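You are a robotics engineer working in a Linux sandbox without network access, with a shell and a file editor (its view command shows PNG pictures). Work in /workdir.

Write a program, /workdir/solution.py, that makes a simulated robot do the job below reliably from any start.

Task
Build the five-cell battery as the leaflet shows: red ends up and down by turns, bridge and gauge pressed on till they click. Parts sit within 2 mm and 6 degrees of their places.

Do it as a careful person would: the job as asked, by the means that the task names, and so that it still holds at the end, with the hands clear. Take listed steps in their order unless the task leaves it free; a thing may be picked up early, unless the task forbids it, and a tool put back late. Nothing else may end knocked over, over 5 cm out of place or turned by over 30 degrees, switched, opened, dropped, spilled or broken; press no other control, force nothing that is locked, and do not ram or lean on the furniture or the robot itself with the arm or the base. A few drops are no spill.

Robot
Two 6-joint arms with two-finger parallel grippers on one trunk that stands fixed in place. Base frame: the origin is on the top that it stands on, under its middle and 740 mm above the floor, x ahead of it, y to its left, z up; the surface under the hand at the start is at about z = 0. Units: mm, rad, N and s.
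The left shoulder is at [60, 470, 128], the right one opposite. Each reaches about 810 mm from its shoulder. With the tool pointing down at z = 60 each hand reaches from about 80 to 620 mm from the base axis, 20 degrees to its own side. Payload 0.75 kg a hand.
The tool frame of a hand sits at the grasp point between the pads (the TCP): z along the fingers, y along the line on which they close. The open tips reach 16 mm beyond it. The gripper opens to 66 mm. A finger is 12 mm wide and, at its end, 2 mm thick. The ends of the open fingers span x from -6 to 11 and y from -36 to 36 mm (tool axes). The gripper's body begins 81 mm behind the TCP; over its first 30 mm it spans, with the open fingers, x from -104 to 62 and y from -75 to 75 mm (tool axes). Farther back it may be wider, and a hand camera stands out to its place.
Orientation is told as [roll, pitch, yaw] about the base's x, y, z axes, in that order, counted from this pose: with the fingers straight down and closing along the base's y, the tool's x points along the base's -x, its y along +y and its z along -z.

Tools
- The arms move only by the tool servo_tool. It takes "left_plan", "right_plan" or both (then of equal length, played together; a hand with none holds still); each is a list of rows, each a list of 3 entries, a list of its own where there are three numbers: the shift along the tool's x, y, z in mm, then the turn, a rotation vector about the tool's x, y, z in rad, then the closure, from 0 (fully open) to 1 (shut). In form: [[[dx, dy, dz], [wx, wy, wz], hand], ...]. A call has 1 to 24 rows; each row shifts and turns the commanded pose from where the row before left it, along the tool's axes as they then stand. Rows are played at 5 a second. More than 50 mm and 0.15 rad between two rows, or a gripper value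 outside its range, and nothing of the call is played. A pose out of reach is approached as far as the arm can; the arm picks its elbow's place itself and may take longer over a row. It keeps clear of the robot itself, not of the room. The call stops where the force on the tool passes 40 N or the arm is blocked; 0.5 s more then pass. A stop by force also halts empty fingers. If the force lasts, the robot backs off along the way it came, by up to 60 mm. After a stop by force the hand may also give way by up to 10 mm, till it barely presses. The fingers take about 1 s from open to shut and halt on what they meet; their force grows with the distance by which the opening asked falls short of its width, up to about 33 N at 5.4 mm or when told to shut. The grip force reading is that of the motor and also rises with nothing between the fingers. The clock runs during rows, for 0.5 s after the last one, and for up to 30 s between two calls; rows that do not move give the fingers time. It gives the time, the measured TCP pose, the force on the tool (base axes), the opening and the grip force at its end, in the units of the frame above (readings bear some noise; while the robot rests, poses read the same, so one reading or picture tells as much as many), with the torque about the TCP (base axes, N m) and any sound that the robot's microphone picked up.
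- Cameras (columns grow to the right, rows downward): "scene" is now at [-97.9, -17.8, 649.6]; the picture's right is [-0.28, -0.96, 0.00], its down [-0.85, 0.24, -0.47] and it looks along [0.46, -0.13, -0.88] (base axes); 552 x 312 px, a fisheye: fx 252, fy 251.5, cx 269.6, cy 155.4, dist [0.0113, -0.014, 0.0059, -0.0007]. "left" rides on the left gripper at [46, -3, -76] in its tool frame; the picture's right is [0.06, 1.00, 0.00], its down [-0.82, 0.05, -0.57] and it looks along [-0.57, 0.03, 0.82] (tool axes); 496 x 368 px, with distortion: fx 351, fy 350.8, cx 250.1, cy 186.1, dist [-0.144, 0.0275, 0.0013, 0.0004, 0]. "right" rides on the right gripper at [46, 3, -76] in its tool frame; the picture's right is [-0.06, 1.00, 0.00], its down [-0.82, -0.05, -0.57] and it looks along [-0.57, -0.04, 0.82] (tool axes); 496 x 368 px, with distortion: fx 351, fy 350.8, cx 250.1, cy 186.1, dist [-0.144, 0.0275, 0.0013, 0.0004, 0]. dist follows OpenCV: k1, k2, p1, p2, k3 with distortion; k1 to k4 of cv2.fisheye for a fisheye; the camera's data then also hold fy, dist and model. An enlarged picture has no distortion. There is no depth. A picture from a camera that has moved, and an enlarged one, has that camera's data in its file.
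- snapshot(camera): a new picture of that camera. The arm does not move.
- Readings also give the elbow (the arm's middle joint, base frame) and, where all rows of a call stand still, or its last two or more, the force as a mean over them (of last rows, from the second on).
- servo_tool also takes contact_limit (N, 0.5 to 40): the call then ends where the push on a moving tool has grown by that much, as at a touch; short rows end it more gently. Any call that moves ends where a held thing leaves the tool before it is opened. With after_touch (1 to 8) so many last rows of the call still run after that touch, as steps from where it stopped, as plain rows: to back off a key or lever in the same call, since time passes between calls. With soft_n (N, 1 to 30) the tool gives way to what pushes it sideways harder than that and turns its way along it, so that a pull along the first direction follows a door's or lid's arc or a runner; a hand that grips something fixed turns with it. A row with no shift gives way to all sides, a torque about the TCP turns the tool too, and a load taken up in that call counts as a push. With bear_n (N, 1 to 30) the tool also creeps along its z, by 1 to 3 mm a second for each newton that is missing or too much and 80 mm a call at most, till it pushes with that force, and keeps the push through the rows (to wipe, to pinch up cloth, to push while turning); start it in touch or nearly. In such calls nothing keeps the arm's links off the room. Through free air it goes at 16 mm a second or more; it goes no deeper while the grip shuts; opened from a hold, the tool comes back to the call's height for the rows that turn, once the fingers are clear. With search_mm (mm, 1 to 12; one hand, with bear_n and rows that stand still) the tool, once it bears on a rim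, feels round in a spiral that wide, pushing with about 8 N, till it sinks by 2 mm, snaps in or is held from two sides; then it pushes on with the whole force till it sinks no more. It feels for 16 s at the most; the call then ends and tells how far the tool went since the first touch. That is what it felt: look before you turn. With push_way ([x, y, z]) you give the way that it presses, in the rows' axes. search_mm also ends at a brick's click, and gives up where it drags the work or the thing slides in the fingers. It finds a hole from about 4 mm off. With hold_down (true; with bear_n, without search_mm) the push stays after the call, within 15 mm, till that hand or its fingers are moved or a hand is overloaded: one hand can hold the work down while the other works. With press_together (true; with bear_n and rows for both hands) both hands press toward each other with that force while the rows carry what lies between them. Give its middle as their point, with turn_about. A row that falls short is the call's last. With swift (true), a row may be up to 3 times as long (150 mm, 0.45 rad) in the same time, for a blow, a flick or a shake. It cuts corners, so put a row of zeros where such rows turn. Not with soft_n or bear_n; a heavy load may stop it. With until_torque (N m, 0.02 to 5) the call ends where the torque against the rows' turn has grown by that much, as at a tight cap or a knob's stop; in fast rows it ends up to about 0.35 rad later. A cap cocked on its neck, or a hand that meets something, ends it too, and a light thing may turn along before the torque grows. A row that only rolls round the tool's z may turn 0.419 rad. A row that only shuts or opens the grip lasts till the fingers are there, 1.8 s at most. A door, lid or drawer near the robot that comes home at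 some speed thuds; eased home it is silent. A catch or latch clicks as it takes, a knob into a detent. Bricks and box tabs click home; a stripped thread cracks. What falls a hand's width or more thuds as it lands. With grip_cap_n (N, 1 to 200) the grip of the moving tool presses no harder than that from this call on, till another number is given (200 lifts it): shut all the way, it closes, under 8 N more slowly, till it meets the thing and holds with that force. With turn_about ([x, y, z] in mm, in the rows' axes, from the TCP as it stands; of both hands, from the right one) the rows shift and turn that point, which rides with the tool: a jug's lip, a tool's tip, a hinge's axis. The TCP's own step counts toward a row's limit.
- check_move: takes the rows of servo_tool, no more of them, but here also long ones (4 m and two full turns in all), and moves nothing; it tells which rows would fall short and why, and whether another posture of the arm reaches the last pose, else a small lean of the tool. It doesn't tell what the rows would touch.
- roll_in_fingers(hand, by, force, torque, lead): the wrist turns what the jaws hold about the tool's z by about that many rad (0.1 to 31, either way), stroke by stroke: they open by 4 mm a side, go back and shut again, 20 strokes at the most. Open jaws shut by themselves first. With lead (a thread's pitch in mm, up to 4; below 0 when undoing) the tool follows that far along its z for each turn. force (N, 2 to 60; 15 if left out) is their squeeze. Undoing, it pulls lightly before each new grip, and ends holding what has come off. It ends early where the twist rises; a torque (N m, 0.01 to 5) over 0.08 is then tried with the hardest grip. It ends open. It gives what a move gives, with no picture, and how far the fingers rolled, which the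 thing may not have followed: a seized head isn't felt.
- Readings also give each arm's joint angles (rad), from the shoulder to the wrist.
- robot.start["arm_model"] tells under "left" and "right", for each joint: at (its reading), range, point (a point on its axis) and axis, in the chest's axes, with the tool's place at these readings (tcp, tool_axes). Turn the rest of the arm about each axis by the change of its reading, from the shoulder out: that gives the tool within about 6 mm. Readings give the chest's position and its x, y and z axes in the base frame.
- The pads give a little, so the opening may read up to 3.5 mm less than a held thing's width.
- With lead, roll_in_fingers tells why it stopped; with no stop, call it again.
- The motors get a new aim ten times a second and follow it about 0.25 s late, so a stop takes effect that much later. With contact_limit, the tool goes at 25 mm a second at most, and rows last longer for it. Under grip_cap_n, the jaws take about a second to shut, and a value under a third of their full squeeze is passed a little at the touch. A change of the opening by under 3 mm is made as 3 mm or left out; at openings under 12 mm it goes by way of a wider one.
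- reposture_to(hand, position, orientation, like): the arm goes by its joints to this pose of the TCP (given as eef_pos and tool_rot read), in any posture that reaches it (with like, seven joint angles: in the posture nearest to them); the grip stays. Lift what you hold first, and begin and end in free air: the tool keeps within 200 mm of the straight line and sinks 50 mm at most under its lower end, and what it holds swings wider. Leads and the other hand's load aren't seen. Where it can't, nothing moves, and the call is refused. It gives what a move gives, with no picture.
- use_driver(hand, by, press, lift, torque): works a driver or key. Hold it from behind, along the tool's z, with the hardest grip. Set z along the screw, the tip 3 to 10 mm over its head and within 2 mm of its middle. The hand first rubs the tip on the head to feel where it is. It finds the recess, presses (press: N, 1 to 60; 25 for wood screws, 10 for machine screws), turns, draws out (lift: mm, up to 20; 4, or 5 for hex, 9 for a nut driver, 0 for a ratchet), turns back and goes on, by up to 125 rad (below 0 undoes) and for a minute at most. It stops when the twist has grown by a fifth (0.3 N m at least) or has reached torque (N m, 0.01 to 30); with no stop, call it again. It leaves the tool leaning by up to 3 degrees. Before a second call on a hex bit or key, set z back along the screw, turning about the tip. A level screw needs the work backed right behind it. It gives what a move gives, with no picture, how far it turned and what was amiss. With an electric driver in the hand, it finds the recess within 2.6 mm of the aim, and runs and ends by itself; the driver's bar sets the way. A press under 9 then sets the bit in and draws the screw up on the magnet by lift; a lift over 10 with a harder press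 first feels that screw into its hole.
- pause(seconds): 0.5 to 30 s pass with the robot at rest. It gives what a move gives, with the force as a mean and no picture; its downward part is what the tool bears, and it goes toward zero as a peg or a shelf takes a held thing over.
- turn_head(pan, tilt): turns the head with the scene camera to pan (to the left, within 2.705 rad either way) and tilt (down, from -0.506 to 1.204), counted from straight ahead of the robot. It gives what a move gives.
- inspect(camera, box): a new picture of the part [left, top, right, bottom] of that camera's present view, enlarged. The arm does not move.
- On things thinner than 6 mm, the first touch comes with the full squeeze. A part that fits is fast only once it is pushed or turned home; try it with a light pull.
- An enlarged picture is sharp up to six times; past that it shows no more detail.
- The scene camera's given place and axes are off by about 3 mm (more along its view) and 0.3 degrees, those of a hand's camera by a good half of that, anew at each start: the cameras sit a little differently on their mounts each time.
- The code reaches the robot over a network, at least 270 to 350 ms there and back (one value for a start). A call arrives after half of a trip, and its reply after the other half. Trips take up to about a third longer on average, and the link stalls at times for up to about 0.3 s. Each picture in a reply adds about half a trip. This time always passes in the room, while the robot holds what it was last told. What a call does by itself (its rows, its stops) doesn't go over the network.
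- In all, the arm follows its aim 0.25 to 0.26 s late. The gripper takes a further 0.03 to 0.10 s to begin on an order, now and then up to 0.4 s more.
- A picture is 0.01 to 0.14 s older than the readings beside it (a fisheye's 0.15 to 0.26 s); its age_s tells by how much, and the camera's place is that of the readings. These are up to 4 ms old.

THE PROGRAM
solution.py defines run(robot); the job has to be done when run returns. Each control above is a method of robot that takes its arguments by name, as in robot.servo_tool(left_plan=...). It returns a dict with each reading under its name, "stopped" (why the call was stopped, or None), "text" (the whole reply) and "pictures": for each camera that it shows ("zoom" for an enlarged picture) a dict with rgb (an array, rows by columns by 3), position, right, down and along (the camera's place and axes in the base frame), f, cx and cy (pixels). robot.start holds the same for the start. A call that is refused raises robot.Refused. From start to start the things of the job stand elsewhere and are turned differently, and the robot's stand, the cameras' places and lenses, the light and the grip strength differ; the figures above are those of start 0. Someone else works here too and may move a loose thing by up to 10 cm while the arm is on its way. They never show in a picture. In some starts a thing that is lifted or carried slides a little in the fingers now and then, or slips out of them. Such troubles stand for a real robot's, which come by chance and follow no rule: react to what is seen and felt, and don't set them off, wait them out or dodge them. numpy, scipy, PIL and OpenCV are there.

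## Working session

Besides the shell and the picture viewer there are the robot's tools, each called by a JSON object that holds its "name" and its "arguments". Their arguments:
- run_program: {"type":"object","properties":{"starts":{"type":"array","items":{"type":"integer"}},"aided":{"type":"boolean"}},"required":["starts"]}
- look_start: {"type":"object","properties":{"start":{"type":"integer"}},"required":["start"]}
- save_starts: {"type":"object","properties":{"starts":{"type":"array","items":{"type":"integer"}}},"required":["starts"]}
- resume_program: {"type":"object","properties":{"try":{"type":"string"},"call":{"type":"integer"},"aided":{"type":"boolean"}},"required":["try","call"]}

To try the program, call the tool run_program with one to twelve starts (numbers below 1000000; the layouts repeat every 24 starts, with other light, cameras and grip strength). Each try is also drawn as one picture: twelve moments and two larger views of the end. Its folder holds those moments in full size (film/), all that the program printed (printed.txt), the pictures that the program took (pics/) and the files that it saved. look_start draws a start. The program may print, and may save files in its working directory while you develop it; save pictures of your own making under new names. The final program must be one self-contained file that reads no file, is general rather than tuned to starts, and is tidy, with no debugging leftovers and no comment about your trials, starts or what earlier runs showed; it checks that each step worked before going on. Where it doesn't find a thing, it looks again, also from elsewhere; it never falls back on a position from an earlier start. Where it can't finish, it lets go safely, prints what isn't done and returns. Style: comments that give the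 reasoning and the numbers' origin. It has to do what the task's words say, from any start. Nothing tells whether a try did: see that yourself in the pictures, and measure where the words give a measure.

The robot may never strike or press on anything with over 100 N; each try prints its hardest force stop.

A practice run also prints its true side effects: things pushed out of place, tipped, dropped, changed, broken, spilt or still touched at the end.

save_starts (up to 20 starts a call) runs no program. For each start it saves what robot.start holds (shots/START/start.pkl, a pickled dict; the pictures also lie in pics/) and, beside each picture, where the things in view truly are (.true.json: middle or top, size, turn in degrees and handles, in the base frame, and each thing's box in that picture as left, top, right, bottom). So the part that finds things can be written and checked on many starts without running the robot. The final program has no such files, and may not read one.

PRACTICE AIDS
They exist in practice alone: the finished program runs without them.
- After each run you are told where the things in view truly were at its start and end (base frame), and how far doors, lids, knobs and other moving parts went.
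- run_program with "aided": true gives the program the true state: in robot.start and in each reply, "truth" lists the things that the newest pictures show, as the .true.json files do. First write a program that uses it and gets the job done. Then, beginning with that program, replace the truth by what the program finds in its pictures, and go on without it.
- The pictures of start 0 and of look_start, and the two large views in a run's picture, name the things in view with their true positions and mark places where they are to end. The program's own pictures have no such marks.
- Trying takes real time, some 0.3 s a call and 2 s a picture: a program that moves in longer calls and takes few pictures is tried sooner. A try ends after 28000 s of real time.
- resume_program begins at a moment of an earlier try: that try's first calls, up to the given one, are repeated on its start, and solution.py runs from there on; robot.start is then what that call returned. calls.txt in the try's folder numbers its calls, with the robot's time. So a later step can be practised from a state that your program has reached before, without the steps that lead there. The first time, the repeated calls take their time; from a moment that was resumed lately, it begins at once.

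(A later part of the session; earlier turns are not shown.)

{"name": "run_program", "arguments": {"starts": [0,1,2,3,4,5,6,7,8,9,10,11]}}

```text
start 0: the program ran to its end; ended at 636 s after 397 calls; force stops 0; side effects: none; picture: runs/031_start0/film.png
truly, at the start (base frame, mm): cell holder middle [273.0, -145.0, 39.0], turned -166.0 degrees; green protection card middle [220.0, -411.0, 25.0], turned -75.0 degrees; purple lithium cell middle [262.0, 10.0, 39.0], turned -90.0 degrees; purple lithium cell middle [262.0, 60.0, 39.0], turned -90.0 degrees; purple lithium cell middle [318.0, -15.0, 39.0], turned -90.0 degrees; purple lithium cell middle [318.0, 35.0, 39.0], turned -90.0 degrees; purple lithium cell middle [157.0, -45.0, 9.0], turned -171.0 degrees; orange cell spacer middle [290.0, -433.0, 11.0], turned -75.0 degrees; orange contact bridge middle [361.0, -400.0, 18.0], turned 88.0 degrees; charge gauge module middle [212.0, -490.0, 13.0], turned -4.0 degrees; pack parts board middle [295.0, -432.0, 10.0], turned -75.0 degrees; blue workshop t-shirt middle [328.0, 307.0, 44.0], its own corners (two of the hem, then the upper outer ends) [[422.0, 316.0, 4.0], [318.0, 288.0, 2.0], [409.0, 436.0, 12.0], [397.0, 248.0, 1.0]], the middle of its top edge [218.0, 340.0, 4.0], 12% lying open; battery leaflet middle [542.0, -226.0, 133.0], turned -89.0 degrees; lamp test box middle [485.0, 735.0, 48.0], turned -90.0 degrees; yellow test lead middle [305.0, 739.0, 3.0]; blue test lead middle [230.0, 739.0, 3.0]
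truly, at the end (base frame, mm): cell holder middle [274.0, -142.0, 39.0], turned -167.0 degrees; green protection card middle [269.0, -120.0, 25.0], turned -167.0 degrees; orange cell spacer middle [276.0, -149.0, 53.0], turned 13.0 degrees; orange contact bridge middle [276.0, -150.0, 83.0], turned -167.0 degrees; charge gauge module middle [276.0, -150.0, 94.0], turned 13.0 degrees; pack parts board middle [295.0, -432.0, 10.0], turned -75.0 degrees; blue workshop t-shirt middle [328.0, 307.0, 44.0], its own corners (two of the hem, then the upper outer ends) [[422.0, 316.0, 4.0], [318.0, 288.0, 2.0], [409.0, 436.0, 12.0], [397.0, 248.0, 1.0]], the middle of its top edge [218.0, 340.0, 4.0], 12% lying open; lamp test box middle [485.0, 735.0, 48.0], turned -90.0 degrees; yellow test lead middle [305.0, 739.0, 3.0]; battery leaflet middle [542.0, -226.0, 133.0], turned -89.0 degrees; blue test lead middle [230.0, 739.0, 3.0]; yellow banana plug middle [325.0, 840.0, 6.0], turned -1.0 degrees
189s A setback: the holder is not where it was.
572s A setback: the holder is not where it was.
636s The battery is built; bridge and gauge have clicked.

start 1: the program ran to its end; ended at 753 s after 477 calls; force stops 0; side effects: none; picture: runs/031_start1/film.png
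truly, at the start (base frame, mm): cell holder middle [312.0, -155.0, 39.0], turned -4.0 degrees; green protection card middle [224.0, -364.0, 25.0], turned -80.0 degrees; purple lithium cell middle [135.0, 74.0, 9.0], turned -22.0 degrees; purple lithium cell middle [276.0, 66.0, 39.0], turned -98.0 degrees; purple lithium cell middle [321.0, -16.0, 39.0], turned -98.0 degrees; purple lithium cell middle [328.0, 34.0, 39.0], turned -98.0 degrees; purple lithium cell middle [232.0, -107.0, 9.0], turned 110.0 degrees; orange cell spacer middle [292.0, -392.0, 11.0], turned -80.0 degrees; orange contact bridge middle [354.0, -380.0, 18.0], turned -80.0 degrees; charge gauge module middle [210.0, -424.0, 13.0], turned -5.0 degrees; blue workshop t-shirt middle [328.0, 308.0, 44.0], its own corners (two of the hem, then the upper outer ends) [[422.0, 316.0, 4.0], [318.0, 288.0, 2.0], [408.0, 436.0, 12.0], [397.0, 248.0, 1.0]], the middle of its top edge [217.0, 340.0, 4.0], 12% lying open; lamp test box middle [485.0, 735.0, 48.0], turned -90.0 degrees; pack parts board middle [297.0, -391.0, 10.0], turned -80.0 degrees; battery leaflet middle [549.0, -256.0, 133.0], turned -93.0 degrees; yellow test lead middle [305.0, 739.0, 3.0]; blue test lead middle [230.0, 739.0, 3.0]
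truly, at the end (base frame, mm): cell holder middle [315.0, -153.0, 39.0], turned -3.0 degrees; green protection card middle [314.0, -175.0, 25.0], turned -3.0 degrees; orange cell spacer middle [315.0, -144.0, 53.0], turned 177.0 degrees; orange contact bridge middle [315.0, -145.0, 83.0], turned -3.0 degrees; charge gauge module middle [315.0, -145.0, 94.0], turned -3.0 degrees; blue workshop t-shirt middle [328.0, 308.0, 44.0], its own corners (two of the hem, then the upper outer ends) [[422.0, 316.0, 4.0], [318.0, 288.0, 2.0], [408.0, 436.0, 12.0], [397.0, 248.0, 1.0]], the middle of its top edge [217.0, 340.0, 4.0], 12% lying open; pack parts board middle [292.0, -392.0, 10.0], turned -79.0 degrees; lamp test box middle [485.0, 735.0, 48.0], turned -90.0 degrees; yellow test lead middle [305.0, 739.0, 3.0]; blue test lead middle [230.0, 739.0, 3.0]; battery leaflet middle [549.0, -256.0, 133.0], turned -93.0 degrees; yellow banana plug middle [325.0, 840.0, 6.0], turned -1.0 degrees; yellow banana plug middle [285.0, 840.0, 6.0], turned -2.0 degrees; blue banana plug middle [250.0, 840.0, 6.0], turned -176.0 degrees
74s A setback: the part has left the fingers.
414s A setback: the holder is not where it was.
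557s A setback: the part has left the fingers.
694s A setback: the holder is not where it was.
753s The battery is built; bridge and gauge have clicked.

start 2: the program ran to its end; ended at 906 s after 583 calls; force stops 0; side effects: none; picture: runs/031_start2/film.png
truly, at the start (base frame, mm): cell holder middle [317.0, -192.0, 39.0], turned 171.0 degrees; green protection card middle [233.0, -365.0, 25.0], turned -90.0 degrees; purple lithium cell middle [139.0, 2.0, 9.0], turned 5.0 degrees; purple lithium cell middle [266.0, 65.0, 39.0], turned -94.0 degrees; purple lithium cell middle [320.0, -51.0, 15.0], turned 59.0 degrees; purple lithium cell middle [321.0, 37.0, 39.0], turned -94.0 degrees; purple lithium cell middle [263.0, -60.0, 15.0], turned 87.0 degrees; orange cell spacer middle [295.0, -405.0, 11.0], turned -90.0 degrees; orange contact bridge middle [389.0, -360.0, 17.0], turned -78.0 degrees; charge gauge module middle [194.0, -497.0, 9.0], turned -100.0 degrees; blue workshop t-shirt middle [328.0, 308.0, 44.0], its own corners (two of the hem, then the upper outer ends) [[422.0, 316.0, 4.0], [318.0, 288.0, 2.0], [408.0, 436.0, 12.0], [397.0, 248.0, 1.0]], the middle of its top edge [217.0, 340.0, 4.0], 12% lying open; pack parts board middle [300.0, -405.0, 10.0], turned -90.0 degrees; lamp test box middle [485.0, 735.0, 48.0], turned -90.0 degrees; yellow test lead middle [305.0, 739.0, 3.0]; blue test lead middle [230.0, 739.0, 3.0]
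truly, at the end (base frame, mm): cell holder middle [321.0, -189.0, 39.0], turned 173.0 degrees; orange cell spacer middle [320.0, -197.0, 53.0], turned 173.0 degrees; orange contact bridge middle [320.0, -197.0, 83.0], turned 173.0 degrees; charge gauge module middle [320.0, -197.0, 94.0], turned 173.0 degrees; blue workshop t-shirt middle [328.0, 308.0, 44.0], its own corners (two of the hem, then the upper outer ends) [[422.0, 316.0, 4.0], [318.0, 288.0, 2.0], [408.0, 436.0, 12.0], [397.0, 248.0, 1.0]], the middle of its top edge [217.0, 340.0, 4.0], 12% lying open; pack parts board middle [298.0, -409.0, 10.0], turned -89.0 degrees; lamp test box middle [485.0, 735.0, 48.0], turned -90.0 degrees; yellow test lead middle [305.0, 739.0, 3.0]; blue test lead middle [230.0, 739.0, 3.0]; yellow banana plug middle [325.0, 840.0, 6.0], turned -1.0 degrees; yellow banana plug middle [285.0, 840.0, 6.0], turned -2.0 degrees; blue banana plug middle [250.0, 840.0, 6.0], turned -176.0 degrees
162s A setback: the part has left the fingers.
568s A setback: the part has left the fingers.
596s A setback: the part has left the fingers.
735s A setback: the holder is not where it was.
906s The battery is built; bridge and gauge have clicked.

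start 3: the program ran to its end; ended at 1489 s after 778 calls; force stops 0; side effects: none; picture: runs/031_start3/film.png
truly, at the start (base frame, mm): cell holder middle [330.0, -205.0, 39.0], turned -116.0 degrees; green protection card middle [233.0, -365.0, 25.0], turned -90.0 degrees; purple lithium cell middle [231.0, 5.0, 15.0], turned 16.0 degrees; purple lithium cell middle [264.0, 58.0, 39.0], turned -88.0 degrees; purple lithium cell middle [287.0, -65.0, 15.0], turned 118.0 degrees; purple lithium cell middle [321.0, 34.0, 39.0], turned -88.0 degrees; purple lithium cell middle [234.0, -65.0, 15.0], turned 165.0 degrees; orange cell spacer middle [295.0, -405.0, 11.0], turned -90.0 degrees; orange contact bridge middle [358.0, -405.0, 18.0], turned -90.0 degrees; charge gauge module middle [221.0, -499.0, 15.0], turned 41.0 degrees; cell rack board middle [294.0, 9.0, 11.0], turned -88.0 degrees; pack parts board middle [300.0, -405.0, 10.0], turned -90.0 degrees; battery leaflet middle [512.0, -137.0, 133.0], turned -89.0 degrees; blue workshop t-shirt middle [328.0, 307.0, 44.0], its own corners (two of the hem, then the upper outer ends) [[422.0, 316.0, 4.0], [318.0, 288.0, 2.0], [409.0, 436.0, 12.0], [397.0, 248.0, 1.0]], the middle of its top edge [218.0, 340.0, 4.0], 12% lying open
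truly, at the end (base frame, mm): cell holder middle [337.0, -194.0, 39.0], turned -119.0 degrees; green protection card middle [317.0, -183.0, 25.0], turned -119.0 degrees; purple lithium cell middle [320.0, -240.0, 39.0], turned 46.0 degrees; purple lithium cell middle [356.0, -178.0, 39.0], turned 93.0 degrees; purple lithium cell middle [344.0, -198.0, 39.0], turned 155.0 degrees; purple lithium cell middle [332.0, -219.0, 39.0], turned -87.0 degrees; purple lithium cell middle [368.0, -156.0, 39.0], turned -61.0 degrees; orange cell spacer middle [344.0, -199.0, 53.0], turned -119.0 degrees; orange contact bridge middle [139.0, -230.0, 12.0], turned -150.0 degrees; charge gauge module middle [219.0, -499.0, 15.0], turned 41.0 degrees; blue workshop t-shirt middle [328.0, 307.0, 44.0], its own corners (two of the hem, then the upper outer ends) [[422.0, 316.0, 4.0], [318.0, 288.0, 2.0], [409.0, 436.0, 12.0], [397.0, 248.0, 1.0]], the middle of its top edge [218.0, 340.0, 4.0], 12% lying open; pack parts board middle [298.0, -404.0, 10.0], turned -90.0 degrees; yellow test lead middle [305.0, 739.0, 3.0]; lamp test box middle [485.0, 735.0, 48.0], turned -90.0 degrees; blue test lead middle [230.0, 739.0, 3.0]; battery leaflet middle [512.0, -137.0, 133.0], turned -89.0 degrees
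243s A setback: the holder is not where it was.
506s A setback: not all is in its place after a cell, red end down, in socket 2.
552s A setback: the cell is not where it was.
790s A setback: the holder is not where it was.
965s A setback: the bridge does not go in.
1180s A setback: the fingers missed the cell.
1233s A setback: the holder is not where it was.
1291s A setback: no grip reaches the cell.
1328s A setback: no grip reaches the cell.
1376s A setback: no grip reaches the cell.
1443s A setback: the holder is not where it was.
1475s A setback: the holder is not where it was.
1489s Not in place: a cell, red end up, in socket 1; a cell, red end up, in socket 3; a cell, red end up, in socket 5; a cell, red end down, in socket 2; a cell, red end down, in socket 4; the spacer; the bridge; the gauge.

start 4: the program ran to its end; ended at 777 s after 503 calls; force stops 0; side effects: none; picture: runs/031_start4/film.png
truly, at the start (base frame, mm): cell holder middle [341.0, -180.0, 39.0], turned 104.0 degrees; green protection card middle [233.0, -365.0, 25.0], turned -90.0 degrees; purple lithium cell middle [142.0, 32.0, 9.0], turned -33.0 degrees; purple lithium cell middle [266.0, 59.0, 39.0], turned -85.0 degrees; purple lithium cell middle [329.0, -11.0, 39.0], turned -85.0 degrees; purple lithium cell middle [324.0, 39.0, 39.0], turned -85.0 degrees; purple lithium cell middle [244.0, -71.0, 15.0], turned 3.0 degrees; orange cell spacer middle [295.0, -405.0, 11.0], turned -90.0 degrees; orange contact bridge middle [356.0, -426.0, 18.0], turned 98.0 degrees; charge gauge module middle [210.0, -489.0, 14.0], turned -173.0 degrees; blue workshop t-shirt middle [328.0, 308.0, 44.0], its own corners (two of the hem, then the upper outer ends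) [[422.0, 316.0, 4.0], [318.0, 288.0, 2.0], [408.0, 436.0, 12.0], [397.0, 248.0, 1.0]], the middle of its top edge [217.0, 340.0, 4.0], 12% lying open; pack parts board middle [300.0, -405.0, 10.0], turned -90.0 degrees; lamp test box middle [485.0, 735.0, 48.0], turned -90.0 degrees; battery leaflet middle [546.0, -118.0, 133.0], turned -82.0 degrees
truly, at the end (base frame, mm): cell holder middle [339.0, -182.0, 39.0], turned 104.0 degrees; green protection card middle [361.0, -176.0, 25.0], turned 104.0 degrees; purple lithium cell middle [343.0, -230.0, 39.0], turned -40.0 degrees; orange cell spacer middle [332.0, -184.0, 53.0], turned -76.0 degrees; orange contact bridge middle [331.0, -184.0, 83.0], turned 104.0 degrees; charge gauge module middle [331.0, -184.0, 94.0], turned -76.0 degrees; blue workshop t-shirt middle [328.0, 308.0, 44.0], its own corners (two of the hem, then the upper outer ends) [[422.0, 316.0, 4.0], [318.0, 288.0, 2.0], [408.0, 436.0, 12.0], [397.0, 248.0, 1.0]], the middle of its top edge [217.0, 340.0, 4.0], 12% lying open; pack parts board middle [297.0, -405.0, 10.0], turned -90.0 degrees; lamp test box middle [485.0, 735.0, 48.0], turned -90.0 degrees; yellow test lead middle [305.0, 739.0, 3.0]; blue test lead middle [230.0, 739.0, 3.0]; yellow banana plug middle [325.0, 840.0, 6.0], turned -1.0 degrees; yellow banana plug middle [285.0, 840.0, 6.0], turned -2.0 degrees; blue banana plug middle [250.0, 840.0, 6.0], turned -176.0 degrees
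403s A setback: the holder is not where it was.
551s A setback: the part has left the fingers.
687s A setback: the gauge is not where it was.
722s A setback: the holder is not where it was.
776s The battery is built; bridge and gauge have clicked.

start 5: the program ran to its end; ended at 1087 s after 732 calls; force stops 0; side effects: none; picture: runs/031_start5/film.png
truly, at the start (base frame, mm): cell holder middle [335.0, -146.0, 39.0], turned -8.0 degrees; green protection card middle [233.0, -365.0, 25.0], turned -90.0 degrees; purple lithium cell middle [231.0, 6.0, 15.0], turned 170.0 degrees; purple lithium cell middle [262.0, 60.0, 39.0], turned -90.0 degrees; purple lithium cell middle [336.0, -55.0, 15.0], turned 163.0 degrees; purple lithium cell middle [318.0, 35.0, 39.0], turned -90.0 degrees; purple lithium cell middle [262.0, -40.0, 39.0], turned -90.0 degrees; orange cell spacer middle [295.0, -405.0, 11.0], turned -90.0 degrees; orange contact bridge middle [358.0, -405.0, 18.0], turned -90.0 degrees; charge gauge module middle [195.0, -458.0, 9.0], turned -97.0 degrees; cell rack board middle [290.0, 10.0, 11.0], turned -90.0 degrees; battery leaflet middle [546.0, -289.0, 133.0], turned -91.0 degrees; pack parts board middle [300.0, -405.0, 10.0], turned -90.0 degrees; blue workshop t-shirt middle [328.0, 308.0, 44.0], its own corners (two of the hem, then the upper outer ends) [[422.0, 316.0, 4.0], [318.0, 288.0, 2.0], [408.0, 436.0, 12.0], [397.0, 248.0, 1.0]], the middle of its top edge [217.0, 340.0, 4.0], 12% lying open
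truly, at the end (base frame, mm): cell holder middle [336.0, -145.0, 39.0], turned -7.0 degrees; purple lithium cell middle [56.0, 13.0, 9.0], turned -6.0 degrees; purple lithium cell middle [313.0, -134.0, 39.0], turned 174.0 degrees; purple lithium cell middle [337.0, -137.0, 39.0], turned -62.0 degrees; purple lithium cell middle [385.0, -143.0, 39.0], turned -149.0 degrees; purple lithium cell middle [290.0, -131.0, 39.0], turned -156.0 degrees; orange cell spacer middle [292.0, -405.0, 11.0], turned -90.0 degrees; orange contact bridge middle [356.0, -405.0, 18.0], turned -90.0 degrees; charge gauge module middle [195.0, -458.0, 9.0], turned -97.0 degrees; blue workshop t-shirt middle [328.0, 308.0, 44.0], its own corners (two of the hem, then the upper outer ends) [[422.0, 316.0, 4.0], [318.0, 288.0, 2.0], [408.0, 436.0, 12.0], [397.0, 248.0, 1.0]], the middle of its top edge [217.0, 340.0, 4.0], 12% lying open; pack parts board middle [298.0, -405.0, 10.0], turned -90.0 degrees; battery leaflet middle [546.0, -289.0, 133.0], turned -91.0 degrees; yellow test lead middle [305.0, 739.0, 3.0]; lamp test box middle [485.0, 735.0, 48.0], turned -90.0 degrees; blue test lead middle [230.0, 739.0, 3.0]
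322s A setback: the part has left the fingers.
568s A setback: the cell cannot be found.
615s A setback: the cell cannot be found.
662s A setback: the cell cannot be found.
732s A setback: the cell cannot be found.
779s A setback: the cell cannot be found.
826s A setback: the cell cannot be found.
873s A setback: the cell cannot be found.
943s A setback: the cell cannot be found.
990s A setback: the cell cannot be found.
1037s A setback: the cell cannot be found.
1084s A setback: the cell cannot be found.
1087s Not in place: a cell, red end down, in socket 4; the spacer; the bridge; the gauge.

start 6: the program ran to its end; ended at 874 s after 517 calls; force stops 0; side effects: none; picture: runs/031_start6/film.png
truly, at the start (base frame, mm): cell holder middle [260.0, -249.0, 39.0], turned 176.0 degrees; green protection card middle [224.0, -375.0, 25.0], turned -89.0 degrees; purple lithium cell middle [233.0, 15.0, 15.0], turned 158.0 degrees; purple lithium cell middle [262.0, 60.0, 39.0], turned -90.0 degrees; purple lithium cell middle [322.0, -50.0, 15.0], turned -105.0 degrees; purple lithium cell middle [318.0, 35.0, 39.0], turned -90.0 degrees; purple lithium cell middle [246.0, -123.0, 9.0], turned 91.0 degrees; orange cell spacer middle [287.0, -414.0, 11.0], turned -89.0 degrees; orange contact bridge middle [371.0, -449.0, 18.0], turned 64.0 degrees; charge gauge module middle [223.0, -435.0, 15.0], turned 82.0 degrees; blue workshop t-shirt middle [328.0, 308.0, 44.0], its own corners (two of the hem, then the upper outer ends) [[422.0, 316.0, 4.0], [318.0, 288.0, 2.0], [408.0, 436.0, 12.0], [397.0, 248.0, 1.0]], the middle of its top edge [217.0, 340.0, 4.0], 12% lying open; pack parts board middle [292.0, -414.0, 10.0], turned -89.0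 degrees; lamp test box middle [485.0, 735.0, 48.0], turned -90.0 degrees; battery leaflet middle [553.0, -245.0, 133.0], turned -87.0 degrees; yellow test lead middle [305.0, 739.0, 3.0]; blue test lead middle [230.0, 739.0, 3.0]
truly, at the end (base frame, mm): cell holder middle [262.0, -251.0, 39.0], turned 176.0 degrees; green protection card middle [263.0, -228.0, 25.0], turned 176.0 degrees; purple lithium cell middle [285.0, -261.0, 39.0], turned -169.0 degrees; purple lithium cell middle [309.0, -262.0, 39.0], turned 113.0 degrees; orange cell spacer middle [261.0, -259.0, 53.0], turned 176.0 degrees; orange contact bridge middle [261.0, -259.0, 83.0], turned 176.0 degrees; charge gauge module middle [261.0, -259.0, 94.0], turned -4.0 degrees; blue workshop t-shirt middle [328.0, 308.0, 44.0], its own corners (two of the hem, then the upper outer ends) [[422.0, 316.0, 4.0], [318.0, 288.0, 2.0], [408.0, 436.0, 12.0], [397.0, 248.0, 1.0]], the middle of its top edge [217.0, 340.0, 4.0], 12% lying open; pack parts board middle [291.0, -414.0, 10.0], turned -89.0 degrees; lamp test box middle [485.0, 735.0, 48.0], turned -90.0 degrees; yellow test lead middle [305.0, 739.0, 3.0]; blue test lead middle [230.0, 739.0, 3.0]; battery leaflet middle [553.0, -245.0, 133.0], turned -87.0 degrees; yellow banana plug middle [325.0, 840.0, 6.0], turned -1.0 degrees; yellow banana plug middle [285.0, 840.0, 6.0], turned -2.0 degrees; blue banana plug middle [250.0, 840.0, 6.0], turned -176.0 degrees
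357s A setback: the part has left the fingers.
475s A setback: the holder is not where it was.
566s A setback: the part has left the fingers.
874s The battery is built; bridge and gauge have clicked.

start 7: the program ran to its end; ended at 870 s after 553 calls; force stops 0; side effects: none; picture: runs/031_start7/film.png
truly, at the start (base frame, mm): cell holder middle [272.0, -172.0, 39.0], turned -145.0 degrees; green protection card middle [234.0, -366.0, 25.0], turned -92.0 degrees; purple lithium cell middle [258.0, 10.0, 39.0], turned -90.0 degrees; purple lithium cell middle [258.0, 60.0, 39.0], turned -90.0 degrees; purple lithium cell middle [314.0, -15.0, 39.0], turned -90.0 degrees; purple lithium cell middle [314.0, 35.0, 39.0], turned -90.0 degrees; purple lithium cell middle [258.0, -40.0, 39.0], turned -90.0 degrees; orange cell spacer middle [295.0, -407.0, 11.0], turned -92.0 degrees; orange contact bridge middle [358.0, -409.0, 18.0], turned -92.0 degrees; charge gauge module middle [204.0, -507.0, 12.0], turned 101.0 degrees; cell rack board middle [286.0, 10.0, 11.0], turned -90.0 degrees; battery leaflet middle [544.0, -115.0, 133.0], turned -100.0 degrees; pack parts board middle [300.0, -408.0, 10.0], turned -92.0 degrees; blue workshop t-shirt middle [328.0, 307.0, 44.0], its own corners (two of the hem, then the upper outer ends) [[422.0, 316.0, 4.0], [318.0, 288.0, 2.0], [409.0, 436.0, 12.0], [397.0, 248.0, 1.0]], the middle of its top edge [218.0, 340.0, 4.0], 12% lying open
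truly, at the end (base frame, mm): cell holder middle [276.0, -173.0, 39.0], turned -144.0 degrees; green protection card middle [263.0, -155.0, 25.0], turned -144.0 degrees; purple lithium cell middle [242.0, -208.0, 39.0], turned -64.0 degrees; purple lithium cell middle [261.0, -194.0, 39.0], turned -2.0 degrees; purple lithium cell middle [280.0, -179.0, 39.0], turned -99.0 degrees; purple lithium cell middle [300.0, -166.0, 39.0], turned -130.0 degrees; purple lithium cell middle [320.0, -151.0, 39.0], turned -113.0 degrees; orange cell spacer middle [281.0, -180.0, 53.0], turned -144.0 degrees; orange contact bridge middle [281.0, -180.0, 83.0], turned -144.0 degrees; charge gauge module middle [281.0, -180.0, 94.0], turned -145.0 degrees; blue workshop t-shirt middle [328.0, 307.0, 44.0], its own corners (two of the hem, then the upper outer ends) [[422.0, 316.0, 4.0], [318.0, 288.0, 2.0], [409.0, 436.0, 12.0], [397.0, 248.0, 1.0]], the middle of its top edge [218.0, 340.0, 4.0], 12% lying open; pack parts board middle [300.0, -407.0, 10.0], turned -92.0 degrees; yellow test lead middle [305.0, 739.0, 3.0]; lamp test box middle [485.0, 735.0, 48.0], turned -90.0 degrees; blue test lead middle [230.0, 739.0, 3.0]
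261s A setback: the part has left the fingers.
387s A setback: the holder is not where it was.
490s A setback: the part has left the fingers.
700s A setback: the part has left the fingers.
870s The battery is built; bridge and gauge have clicked.

start 8: the program ran to its end; ended at 957 s after 647 calls; force stops 0; side effects: none; picture: runs/031_start8/film.png
truly, at the start (base frame, mm): cell holder middle [306.0, -229.0, 39.0], turned -178.0 degrees; green protection card middle [218.0, -429.0, 25.0], turned -90.0 degrees; purple lithium cell middle [261.0, -37.0, 39.0], turned -94.0 degrees; purple lithium cell middle [264.0, 13.0, 39.0], turned -94.0 degrees; purple lithium cell middle [315.0, -66.0, 39.0], turned -94.0 degrees; purple lithium cell middle [318.0, -16.0, 39.0], turned -94.0 degrees; purple lithium cell middle [286.0, -113.0, 15.0], turned 174.0 degrees; orange cell spacer middle [280.0, -468.0, 11.0], turned -90.0 degrees; orange contact bridge middle [337.0, -413.0, 18.0], turned 89.0 degrees; charge gauge module middle [221.0, -519.0, 15.0], turned -90.0 degrees; blue workshop t-shirt middle [328.0, 258.0, 44.0], its own corners (two of the hem, then the upper outer ends) [[422.0, 266.0, 4.0], [318.0, 238.0, 2.0], [408.0, 386.0, 12.0], [397.0, 198.0, 1.0]], the middle of its top edge [217.0, 290.0, 4.0], 12% lying open; lamp test box middle [485.0, 685.0, 48.0], turned -90.0 degrees; yellow test lead middle [305.0, 689.0, 3.0]; blue test lead middle [230.0, 689.0, 3.0]; pack parts board middle [285.0, -468.0, 10.0], turned -90.0 degrees; yellow banana plug middle [325.0, 790.0, 6.0], turned -1.0 degrees
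truly, at the end (base frame, mm): cell holder middle [309.0, -228.0, 39.0], turned -177.0 degrees; green protection card middle [309.0, -205.0, 25.0], turned -177.0 degrees; purple lithium cell middle [358.0, -234.0, 39.0], turned -149.0 degrees; purple lithium cell middle [334.0, -235.0, 39.0], turned -147.0 degrees; orange cell spacer middle [310.0, -236.0, 53.0], turned 3.0 degrees; orange contact bridge middle [310.0, -236.0, 83.0], turned -177.0 degrees; charge gauge module middle [310.0, -236.0, 94.0], turned 3.0 degrees; pack parts board middle [285.0, -468.0, 10.0], turned -90.0 degrees; blue workshop t-shirt middle [328.0, 258.0, 44.0], its own corners (two of the hem, then the upper outer ends) [[422.0, 266.0, 4.0], [318.0, 238.0, 2.0], [408.0, 386.0, 12.0], [397.0, 198.0, 1.0]], the middle of its top edge [217.0, 290.0, 4.0], 12% lying open; lamp test box middle [485.0, 685.0, 48.0], turned -90.0 degrees; yellow test lead middle [305.0, 689.0, 3.0]; blue test lead middle [230.0, 689.0, 3.0]; yellow banana plug middle [325.0, 790.0, 6.0], turned -1.0 degrees; yellow banana plug middle [285.0, 790.0, 6.0], turned -2.0 degrees; blue banana plug middle [250.0, 790.0, 6.0], turned -176.0 degrees; blue banana plug middle [210.0, 790.0, 6.0], turned -38.0 degrees
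197s A setback: the holder is not where it was.
280s A setback: the part has left the fingers.
719s A setback: the part has left the fingers.
738s A setback: the gauge is not where it was.
772s A setback: the gauge is not where it was.
957s The battery is built; bridge and gauge have clicked.

start 9: the program ran to its end; ended at 702 s after 445 calls; force stops 0; side effects: none; picture: runs/031_start9/film.png
truly, at the start (base frame, mm): cell holder middle [282.0, -190.0, 39.0], turned -91.0 degrees; green protection card middle [223.0, -351.0, 25.0], turned -88.0 degrees; purple lithium cell middle [258.0, 10.0, 39.0], turned -92.0 degrees; purple lithium cell middle [259.0, 60.0, 39.0], turned -92.0 degrees; purple lithium cell middle [313.0, -17.0, 39.0], turned -92.0 degrees; purple lithium cell middle [315.0, 33.0, 39.0], turned -92.0 degrees; purple lithium cell middle [256.0, -40.0, 39.0], turned -92.0 degrees; orange cell spacer middle [287.0, -389.0, 11.0], turned -88.0 degrees; orange contact bridge middle [350.0, -386.0, 18.0], turned -88.0 degrees; charge gauge module middle [225.0, -508.0, 9.0], turned -167.0 degrees; blue workshop t-shirt middle [328.0, 307.0, 44.0], its own corners (two of the hem, then the upper outer ends) [[422.0, 316.0, 4.0], [318.0, 288.0, 2.0], [409.0, 436.0, 12.0], [397.0, 248.0, 1.0]], the middle of its top edge [218.0, 340.0, 4.0], 12% lying open; lamp test box middle [485.0, 735.0, 48.0], turned -90.0 degrees; yellow test lead middle [305.0, 739.0, 3.0]; pack parts board middle [292.0, -388.0, 10.0], turned -88.0 degrees; battery leaflet middle [545.0, -284.0, 133.0], turned -101.0 degrees; blue test lead middle [230.0, 739.0, 3.0]
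truly, at the end (base frame, mm): cell holder middle [284.0, -188.0, 39.0], turned -91.0 degrees; green protection card middle [261.0, -188.0, 25.0], turned -91.0 degrees; orange cell spacer middle [292.0, -188.0, 53.0], turned -91.0 degrees; orange contact bridge middle [292.0, -188.0, 83.0], turned -91.0 degrees; charge gauge module middle [292.0, -188.0, 94.0], turned 89.0 degrees; blue workshop t-shirt middle [328.0, 307.0, 44.0], its own corners (two of the hem, then the upper outer ends) [[422.0, 316.0, 4.0], [318.0, 288.0, 2.0], [409.0, 436.0, 12.0], [397.0, 248.0, 1.0]], the middle of its top edge [218.0, 340.0, 4.0], 12% lying open; pack parts board middle [290.0, -389.0, 10.0], turned -88.0 degrees; lamp test box middle [485.0, 735.0, 48.0], turned -90.0 degrees; yellow test lead middle [305.0, 739.0, 3.0]; battery leaflet middle [545.0, -284.0, 133.0], turned -101.0 degrees; blue test lead middle [230.0, 739.0, 3.0]; yellow banana plug middle [325.0, 840.0, 6.0], turned -1.0 degrees; yellow banana plug middle [285.0, 840.0, 6.0], turned -2.0 degrees; blue banana plug middle [250.0, 840.0, 6.0], turned -176.0 degrees
238s A setback: the part has left the fingers.
373s A setback: the holder is not where it was.
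642s A setback: the part has left the fingers.
702s The battery is built; bridge and gauge have clicked.

start 10: the program ran to its end; ended at 1239 s after 1052 calls; force stops 0; side effects: none; picture: runs/031_start10/film.png
truly, at the start (base frame, mm): cell holder middle [282.0, -215.0, 39.0], turned 165.0 degrees; green protection card middle [228.0, -362.0, 25.0], turned -94.0 degrees; purple lithium cell middle [173.0, 51.0, 9.0], turned -41.0 degrees; purple lithium cell middle [262.0, 60.0, 39.0], turned -90.0 degrees; purple lithium cell middle [325.0, -44.0, 15.0], turned 96.0 degrees; purple lithium cell middle [318.0, 35.0, 39.0], turned -90.0 degrees; purple lithium cell middle [259.0, -105.0, 9.0], turned -93.0 degrees; orange cell spacer middle [286.0, -407.0, 11.0], turned -94.0 degrees; orange contact bridge middle [368.0, -476.0, 18.0], turned -71.0 degrees; charge gauge module middle [224.0, -452.0, 15.0], turned -94.0 degrees; pack parts board middle [291.0, -407.0, 10.0], turned -94.0 degrees; blue workshop t-shirt middle [328.0, 308.0, 44.0], its own corners (two of the hem, then the upper outer ends) [[422.0, 316.0, 4.0], [318.0, 288.0, 2.0], [408.0, 436.0, 12.0], [397.0, 248.0, 1.0]], the middle of its top edge [217.0, 340.0, 4.0], 12% lying open; battery leaflet middle [502.0, -153.0, 133.0], turned -90.0 degrees; lamp test box middle [485.0, 735.0, 48.0], turned -90.0 degrees; yellow test lead middle [305.0, 739.0, 3.0]; blue test lead middle [230.0, 739.0, 3.0]
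truly, at the end (base frame, mm): cell holder middle [192.0, -195.0, 39.0], turned -167.0 degrees; green protection card middle [187.0, -172.0, 25.0], turned -167.0 degrees; orange cell spacer middle [193.0, -202.0, 53.0], turned -167.0 degrees; orange contact bridge middle [193.0, -202.0, 83.0], turned -167.0 degrees; charge gauge module middle [193.0, -202.0, 94.0], turned 13.0 degrees; pack parts board middle [290.0, -407.0, 10.0], turned -94.0 degrees; blue workshop t-shirt middle [328.0, 308.0, 44.0], its own corners (two of the hem, then the upper outer ends) [[422.0, 316.0, 4.0], [318.0, 288.0, 2.0], [408.0, 436.0, 12.0], [397.0, 248.0, 1.0]], the middle of its top edge [217.0, 340.0, 4.0], 12% lying open; lamp test box middle [485.0, 735.0, 48.0], turned -90.0 degrees; yellow test lead middle [305.0, 739.0, 3.0]; battery leaflet middle [502.0, -153.0, 133.0], turned -90.0 degrees; blue test lead middle [230.0, 739.0, 3.0]
82s A setback: the holder is not where it was.
242s A setback: the part has left the fingers.
700s A setback: the part has left the fingers.
1104s A setback: the part has left the fingers.
1238s The battery is built; bridge and gauge have clicked.

start 11: the program ran to its end; ended at 1012 s after 693 calls; force stops 0; side effects: none; picture: runs/031_start11/film.png
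truly, at the start (base frame, mm): cell holder middle [276.0, -176.0, 39.0], turned 8.0 degrees; green protection card middle [233.0, -365.0, 25.0], turned -90.0 degrees; purple lithium cell middle [232.0, 18.0, 15.0], turned -12.0 degrees; purple lithium cell middle [262.0, 60.0, 39.0], turned -90.0 degrees; purple lithium cell middle [317.0, -88.0, 13.0], turned 24.0 degrees; purple lithium cell middle [318.0, 35.0, 39.0], turned -90.0 degrees; purple lithium cell middle [294.0, -134.0, 9.0], turned -82.0 degrees; orange cell spacer middle [295.0, -405.0, 11.0], turned -90.0 degrees; orange contact bridge middle [397.0, -406.0, 16.0], turned -96.0 degrees; charge gauge module middle [205.0, -503.0, 11.0], turned -57.0 degrees; blue workshop t-shirt middle [328.0, 307.0, 44.0], its own corners (two of the hem, then the upper outer ends) [[422.0, 316.0, 4.0], [318.0, 288.0, 2.0], [409.0, 436.0, 12.0], [397.0, 248.0, 1.0]], the middle of its top edge [218.0, 340.0, 4.0], 12% lying open; battery leaflet middle [552.0, -226.0, 133.0], turned -91.0 degrees; pack parts board middle [300.0, -405.0, 10.0], turned -90.0 degrees; lamp test box middle [485.0, 735.0, 48.0], turned -90.0 degrees; yellow test lead middle [305.0, 739.0, 3.0]; blue test lead middle [230.0, 739.0, 3.0]
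truly, at the end (base frame, mm): cell holder middle [277.0, -177.0, 39.0], turned 8.0 degrees; green protection card middle [280.0, -199.0, 25.0], turned 8.0 degrees; orange cell spacer middle [276.0, -169.0, 53.0], turned -172.0 degrees; orange contact bridge middle [276.0, -169.0, 83.0], turned 8.0 degrees; charge gauge module middle [276.0, -169.0, 94.0], turned -172.0 degrees; pack parts board middle [298.0, -405.0, 10.0], turned -90.0 degrees; blue workshop t-shirt middle [328.0, 307.0, 44.0], its own corners (two of the hem, then the upper outer ends) [[422.0, 316.0, 4.0], [318.0, 288.0, 2.0], [409.0, 436.0, 12.0], [397.0, 248.0, 1.0]], the middle of its top edge [218.0, 340.0, 4.0], 12% lying open; lamp test box middle [485.0, 735.0, 48.0], turned -90.0 degrees; yellow test lead middle [305.0, 739.0, 3.0]; battery leaflet middle [552.0, -226.0, 133.0], turned -91.0 degrees; blue test lead middle [230.0, 739.0, 3.0]
152s A setback: the part has left the fingers.
605s A setback: the part has left the fingers.
875s A setback: the holder is not where it was.
877s A setback: the part has left the fingers.
1011s The battery is built; bridge and gauge have clicked.
```

```bash
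cd /workdir; for r in runs/031_start*; do echo "== $r"; grep -E "TROUBLE|left the tool" $r/log.txt | cut -c1-150; done
```

```text
== runs/031_start0
1s c2 TROUBLE Not a trouble, faults: {8: 'shift', 2: 'shift'}
189s c113 TROUBLE A belief shift injected [22.  3.]
189s c113 TROUBLE A setback: the holder is not where it was.
572s c357 TROUBLE A belief shift injected [-62.  -6.]
572s c357 TROUBLE A setback: the holder is not where it was.
636s c397 TROUBLE The battery is built; bridge and gauge have clicked.
== runs/031_start1
2s c2 TROUBLE Not a trouble, faults: {6: 'drop', 8: 'shift', 4: 'shift'}
74s c38 TEXT servo_tool ['stopped in row 5 (right hand): the held thing left the tool; the commanded pose is now the measured one']
74s c38 TROUBLE A setback: the part has left the fingers.
414s c250 TROUBLE A belief shift injected [-79.  32.]
414s c250 TROUBLE A setback: the holder is not where it was.
553s c338 TROUBLE A drop injected spacer [ 321. -145.  111.]
557s c340 TROUBLE A setback: the part has left the fingers.
694s c440 TROUBLE A belief shift injected [-12.  29.]
694s c440 TROUBLE A setback: the holder is not where it was.
753s c477 TROUBLE The battery is built; bridge and gauge have clicked.
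== runs/031_start10
2s c2 TROUBLE Not a trouble, faults: {1: 'drop', 7: 'drop', 3: 'drop'}
82s c40 TROUBLE A setback: the holder is not where it was.
239s c206 TROUBLE A drop injected cell [ 246. -199.   89.]
242s c208 TROUBLE A setback: the part has left the fingers.
696s c664 TROUBLE A drop injected cell [ 235. -181.  114.]
700s c666 TROUBLE A setback: the part has left the fingers.
1101s c956 TROUBLE A drop injected bridge [ 226. -215.  101.]
1104s c958 TROUBLE A setback: the part has left the fingers.
1238s c1052 TROUBLE The battery is built; bridge and gauge have clicked.
== runs/031_start11
1s c2 TROUBLE Not a trouble, faults: {1: 'drop', 5: 'drop', 7: 'shift'}
149s c90 TROUBLE A drop injected cell [142. -91.  36.]
152s c92 TROUBLE A setback: the part has left the fingers.
602s c401 TROUBLE A drop injected cell [266.  46. 167.]
605s c403 TROUBLE A setback: the part has left the fingers.
875s c603 TROUBLE A belief shift injected [-31. -46.]
875s c603 TROUBLE A setback: the holder is not where it was.
877s c604 TEXT servo_tool ['stopped in row 5 (right hand): the held thing left the tool; the commanded pose is now the measured one']
877s c604 TROUBLE A setback: the part has left the fingers.
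1011s c693 TROUBLE The battery is built; bridge and gauge have clicked.
== runs/031_start2
1s c2 TROUBLE Not a trouble, faults: {1: 'drop', 8: 'shift', 6: 'drop'}
159s c91 TROUBLE A drop injected cell [ 141. -135.   46.]
162s c93 TROUBLE A setback: the part has left the fingers.
565s c351 TROUBLE A drop injected spacer [ 285. -261.  116.]
568s c353 TROUBLE A setback: the part has left the fingers.
596s c378 TEXT servo_tool ['stopped in row 5 (right hand): the held thing left the tool; the commanded pose is now the measured one']
596s c378 TROUBLE A setback: the part has left the fingers.
735s c480 TROUBLE A belief shift injected [-61.   4.]
735s c480 TROUBLE A setback: the holder is not where it was.
906s c583 TROUBLE The battery is built; bridge and gauge have clicked.
== runs/031_start3
4s c3 TROUBLE Not a trouble, faults: {2: 'shift', 7: 'shift', 8: 'shift'}
243s c170 TROUBLE A belief shift injected [  3. -68.]
243s c170 TROUBLE A setback: the holder is not where it was.
506s c343 TROUBLE A setback: not all is in its place after a cell, red end down, in socket 2.
552s c387 TROUBLE A setback: the cell is not where it was.
790s c531 TROUBLE A belief shift injected [ 24. -73.]
790s c531 TROUBLE A setback: the holder is not where it was.
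965s c612 TROUBLE A setback: the bridge does not go in.
1180s c673 TROUBLE A setback: the fingers missed the cell.
1233s c697 TROUBLE A setback: the holder is not where it was.
1291s c719 TROUBLE A setback: no grip reaches the cell.
1328s c732 TROUBLE A setback: no grip reaches the cell.
1376s c745 TROUBLE A setback: no grip reaches the cell.
1443s c761 TROUBLE A setback: the holder is not where it was.
1475s c777 TROUBLE A setback: the holder is not where it was.
1489s c778 TROUBLE Not in place: a cell, red end up, in socket 1; a cell, red end up, in socket 3; a cell, red end up, in socket 5; a cell, red end do
== runs/031_start4
2s c2 TROUBLE Not a trouble, faults: {4: 'shift', 8: 'shift', 6: 'drop'}
403s c250 TROUBLE A belief shift injected [-30.  -5.]
403s c250 TROUBLE A setback: the holder is not where it was.
548s c338 TROUBLE A drop injected spacer [ 338. -189.  112.]
551s c340 TROUBLE A setback: the part has left the fingers.
687s c438 TROUBLE A setback: the gauge is not where it was.
722s c469 TROUBLE A belief shift injected [-51.  14.]
722s c469 TROUBLE A setback: the holder is not where it was.
776s c503 TROUBLE The battery is built; bridge and gauge have clicked.
== runs/031_start5
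4s c3 TROUBLE Not a trouble, faults: {3: 'drop', 8: 'shift', 7: 'drop'}
318s c172 TROUBLE A drop injected cell [184. -55.  43.]
322s c174 TROUBLE A setback: the part has left the fingers.
568s c331 TROUBLE A setback: the cell cannot be found.
615s c369 TROUBLE A setback: the cell cannot be found.
662s c407 TROUBLE A setback: the cell cannot be found.
732s c455 TROUBLE A setback: the cell cannot be found.
779s c493 TROUBLE A setback: the cell cannot be found.
826s c531 TROUBLE A setback: the cell cannot be found.
873s c569 TROUBLE A setback: the cell cannot be found.
943s c617 TROUBLE A setback: the cell cannot be found.
990s c655 TROUBLE A setback: the cell cannot be found.
1037s c693 TROUBLE A setback: the cell cannot be found.
1084s c731 TROUBLE A setback: the cell cannot be found.
1087s c732 TROUBLE Not in place: a cell, red end down, in socket 4; the spacer; the bridge; the gauge.
== runs/031_start6
1s c2 TROUBLE Not a trouble, faults: {4: 'shift', 5: 'drop', 3: 'drop'}
354s c191 TROUBLE A drop injected cell [ 157. -102.   43.]
357s c193 TROUBLE A setback: the part has left the fingers.
475s c263 TROUBLE A belief shift injected [70. 51.]
475s c263 TROUBLE A setback: the holder is not where it was.
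563s c316 TROUBLE A drop injected cell [ 242. -244.   89.]
566s c318 TROUBLE A setback: the part has left the fingers.
874s c517 TROUBLE The battery is built; bridge and gauge have clicked.
== runs/031_start7
4s c3 TROUBLE Not a trouble, faults: {5: 'drop', 4: 'shift', 3: 'drop'}
258s c160 TROUBLE A drop injected cell [ 246. -173.  110.]
261s c162 TROUBLE A setback: the part has left the fingers.
387s c243 TROUBLE A belief shift injected [54. 65.]
387s c243 TROUBLE A setback: the holder is not where it was.
486s c299 TROUBLE A drop injected cell [ 257. -194.   94.]
490s c301 TROUBLE A setback: the part has left the fingers.
700s c442 TEXT servo_tool ['stopped in row 5 (right hand): the held thing left the tool; the commanded pose is now the measured one']
700s c442 TROUBLE A setback: the part has left the fingers.
870s c553 TROUBLE The battery is built; bridge and gauge have clicked.
== runs/031_start8
1s c2 TROUBLE Not a trouble, faults: {8: 'drop', 2: 'shift', 3: 'drop'}
197s c132 TROUBLE A belief shift injected [16. 24.]
197s c132 TROUBLE A setback: the holder is not where it was.
277s c184 TROUBLE A drop injected cell [ 246. -207.   78.]
280s c186 TROUBLE A setback: the part has left the fingers.
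715s c490 TROUBLE A drop injected gauge [ 310. -272.  128.]
719s c492 TROUBLE A setback: the part has left the fingers.
738s c506 TROUBLE A setback: the gauge is not where it was.
772s c531 TROUBLE A setback: the gauge is not where it was.
957s c647 TROUBLE The battery is built; bridge and gauge have clicked.
== runs/031_start9
1s c2 TROUBLE Not a trouble, faults: {3: 'drop', 4: 'shift', 8: 'drop'}
234s c147 TROUBLE A drop injected cell [ 293. -234.   97.]
238s c149 TROUBLE A setback: the part has left the fingers.
373s c235 TROUBLE A belief shift injected [  5. -21.]
373s c235 TROUBLE A setback: the holder is not where it was.
639s c403 TROUBLE A drop injected gauge [ 141. -135.   45.]
642s c405 TROUBLE A setback: the part has left the fingers.
702s c445 TROUBLE The battery is built; bridge and gauge have clicked.
```

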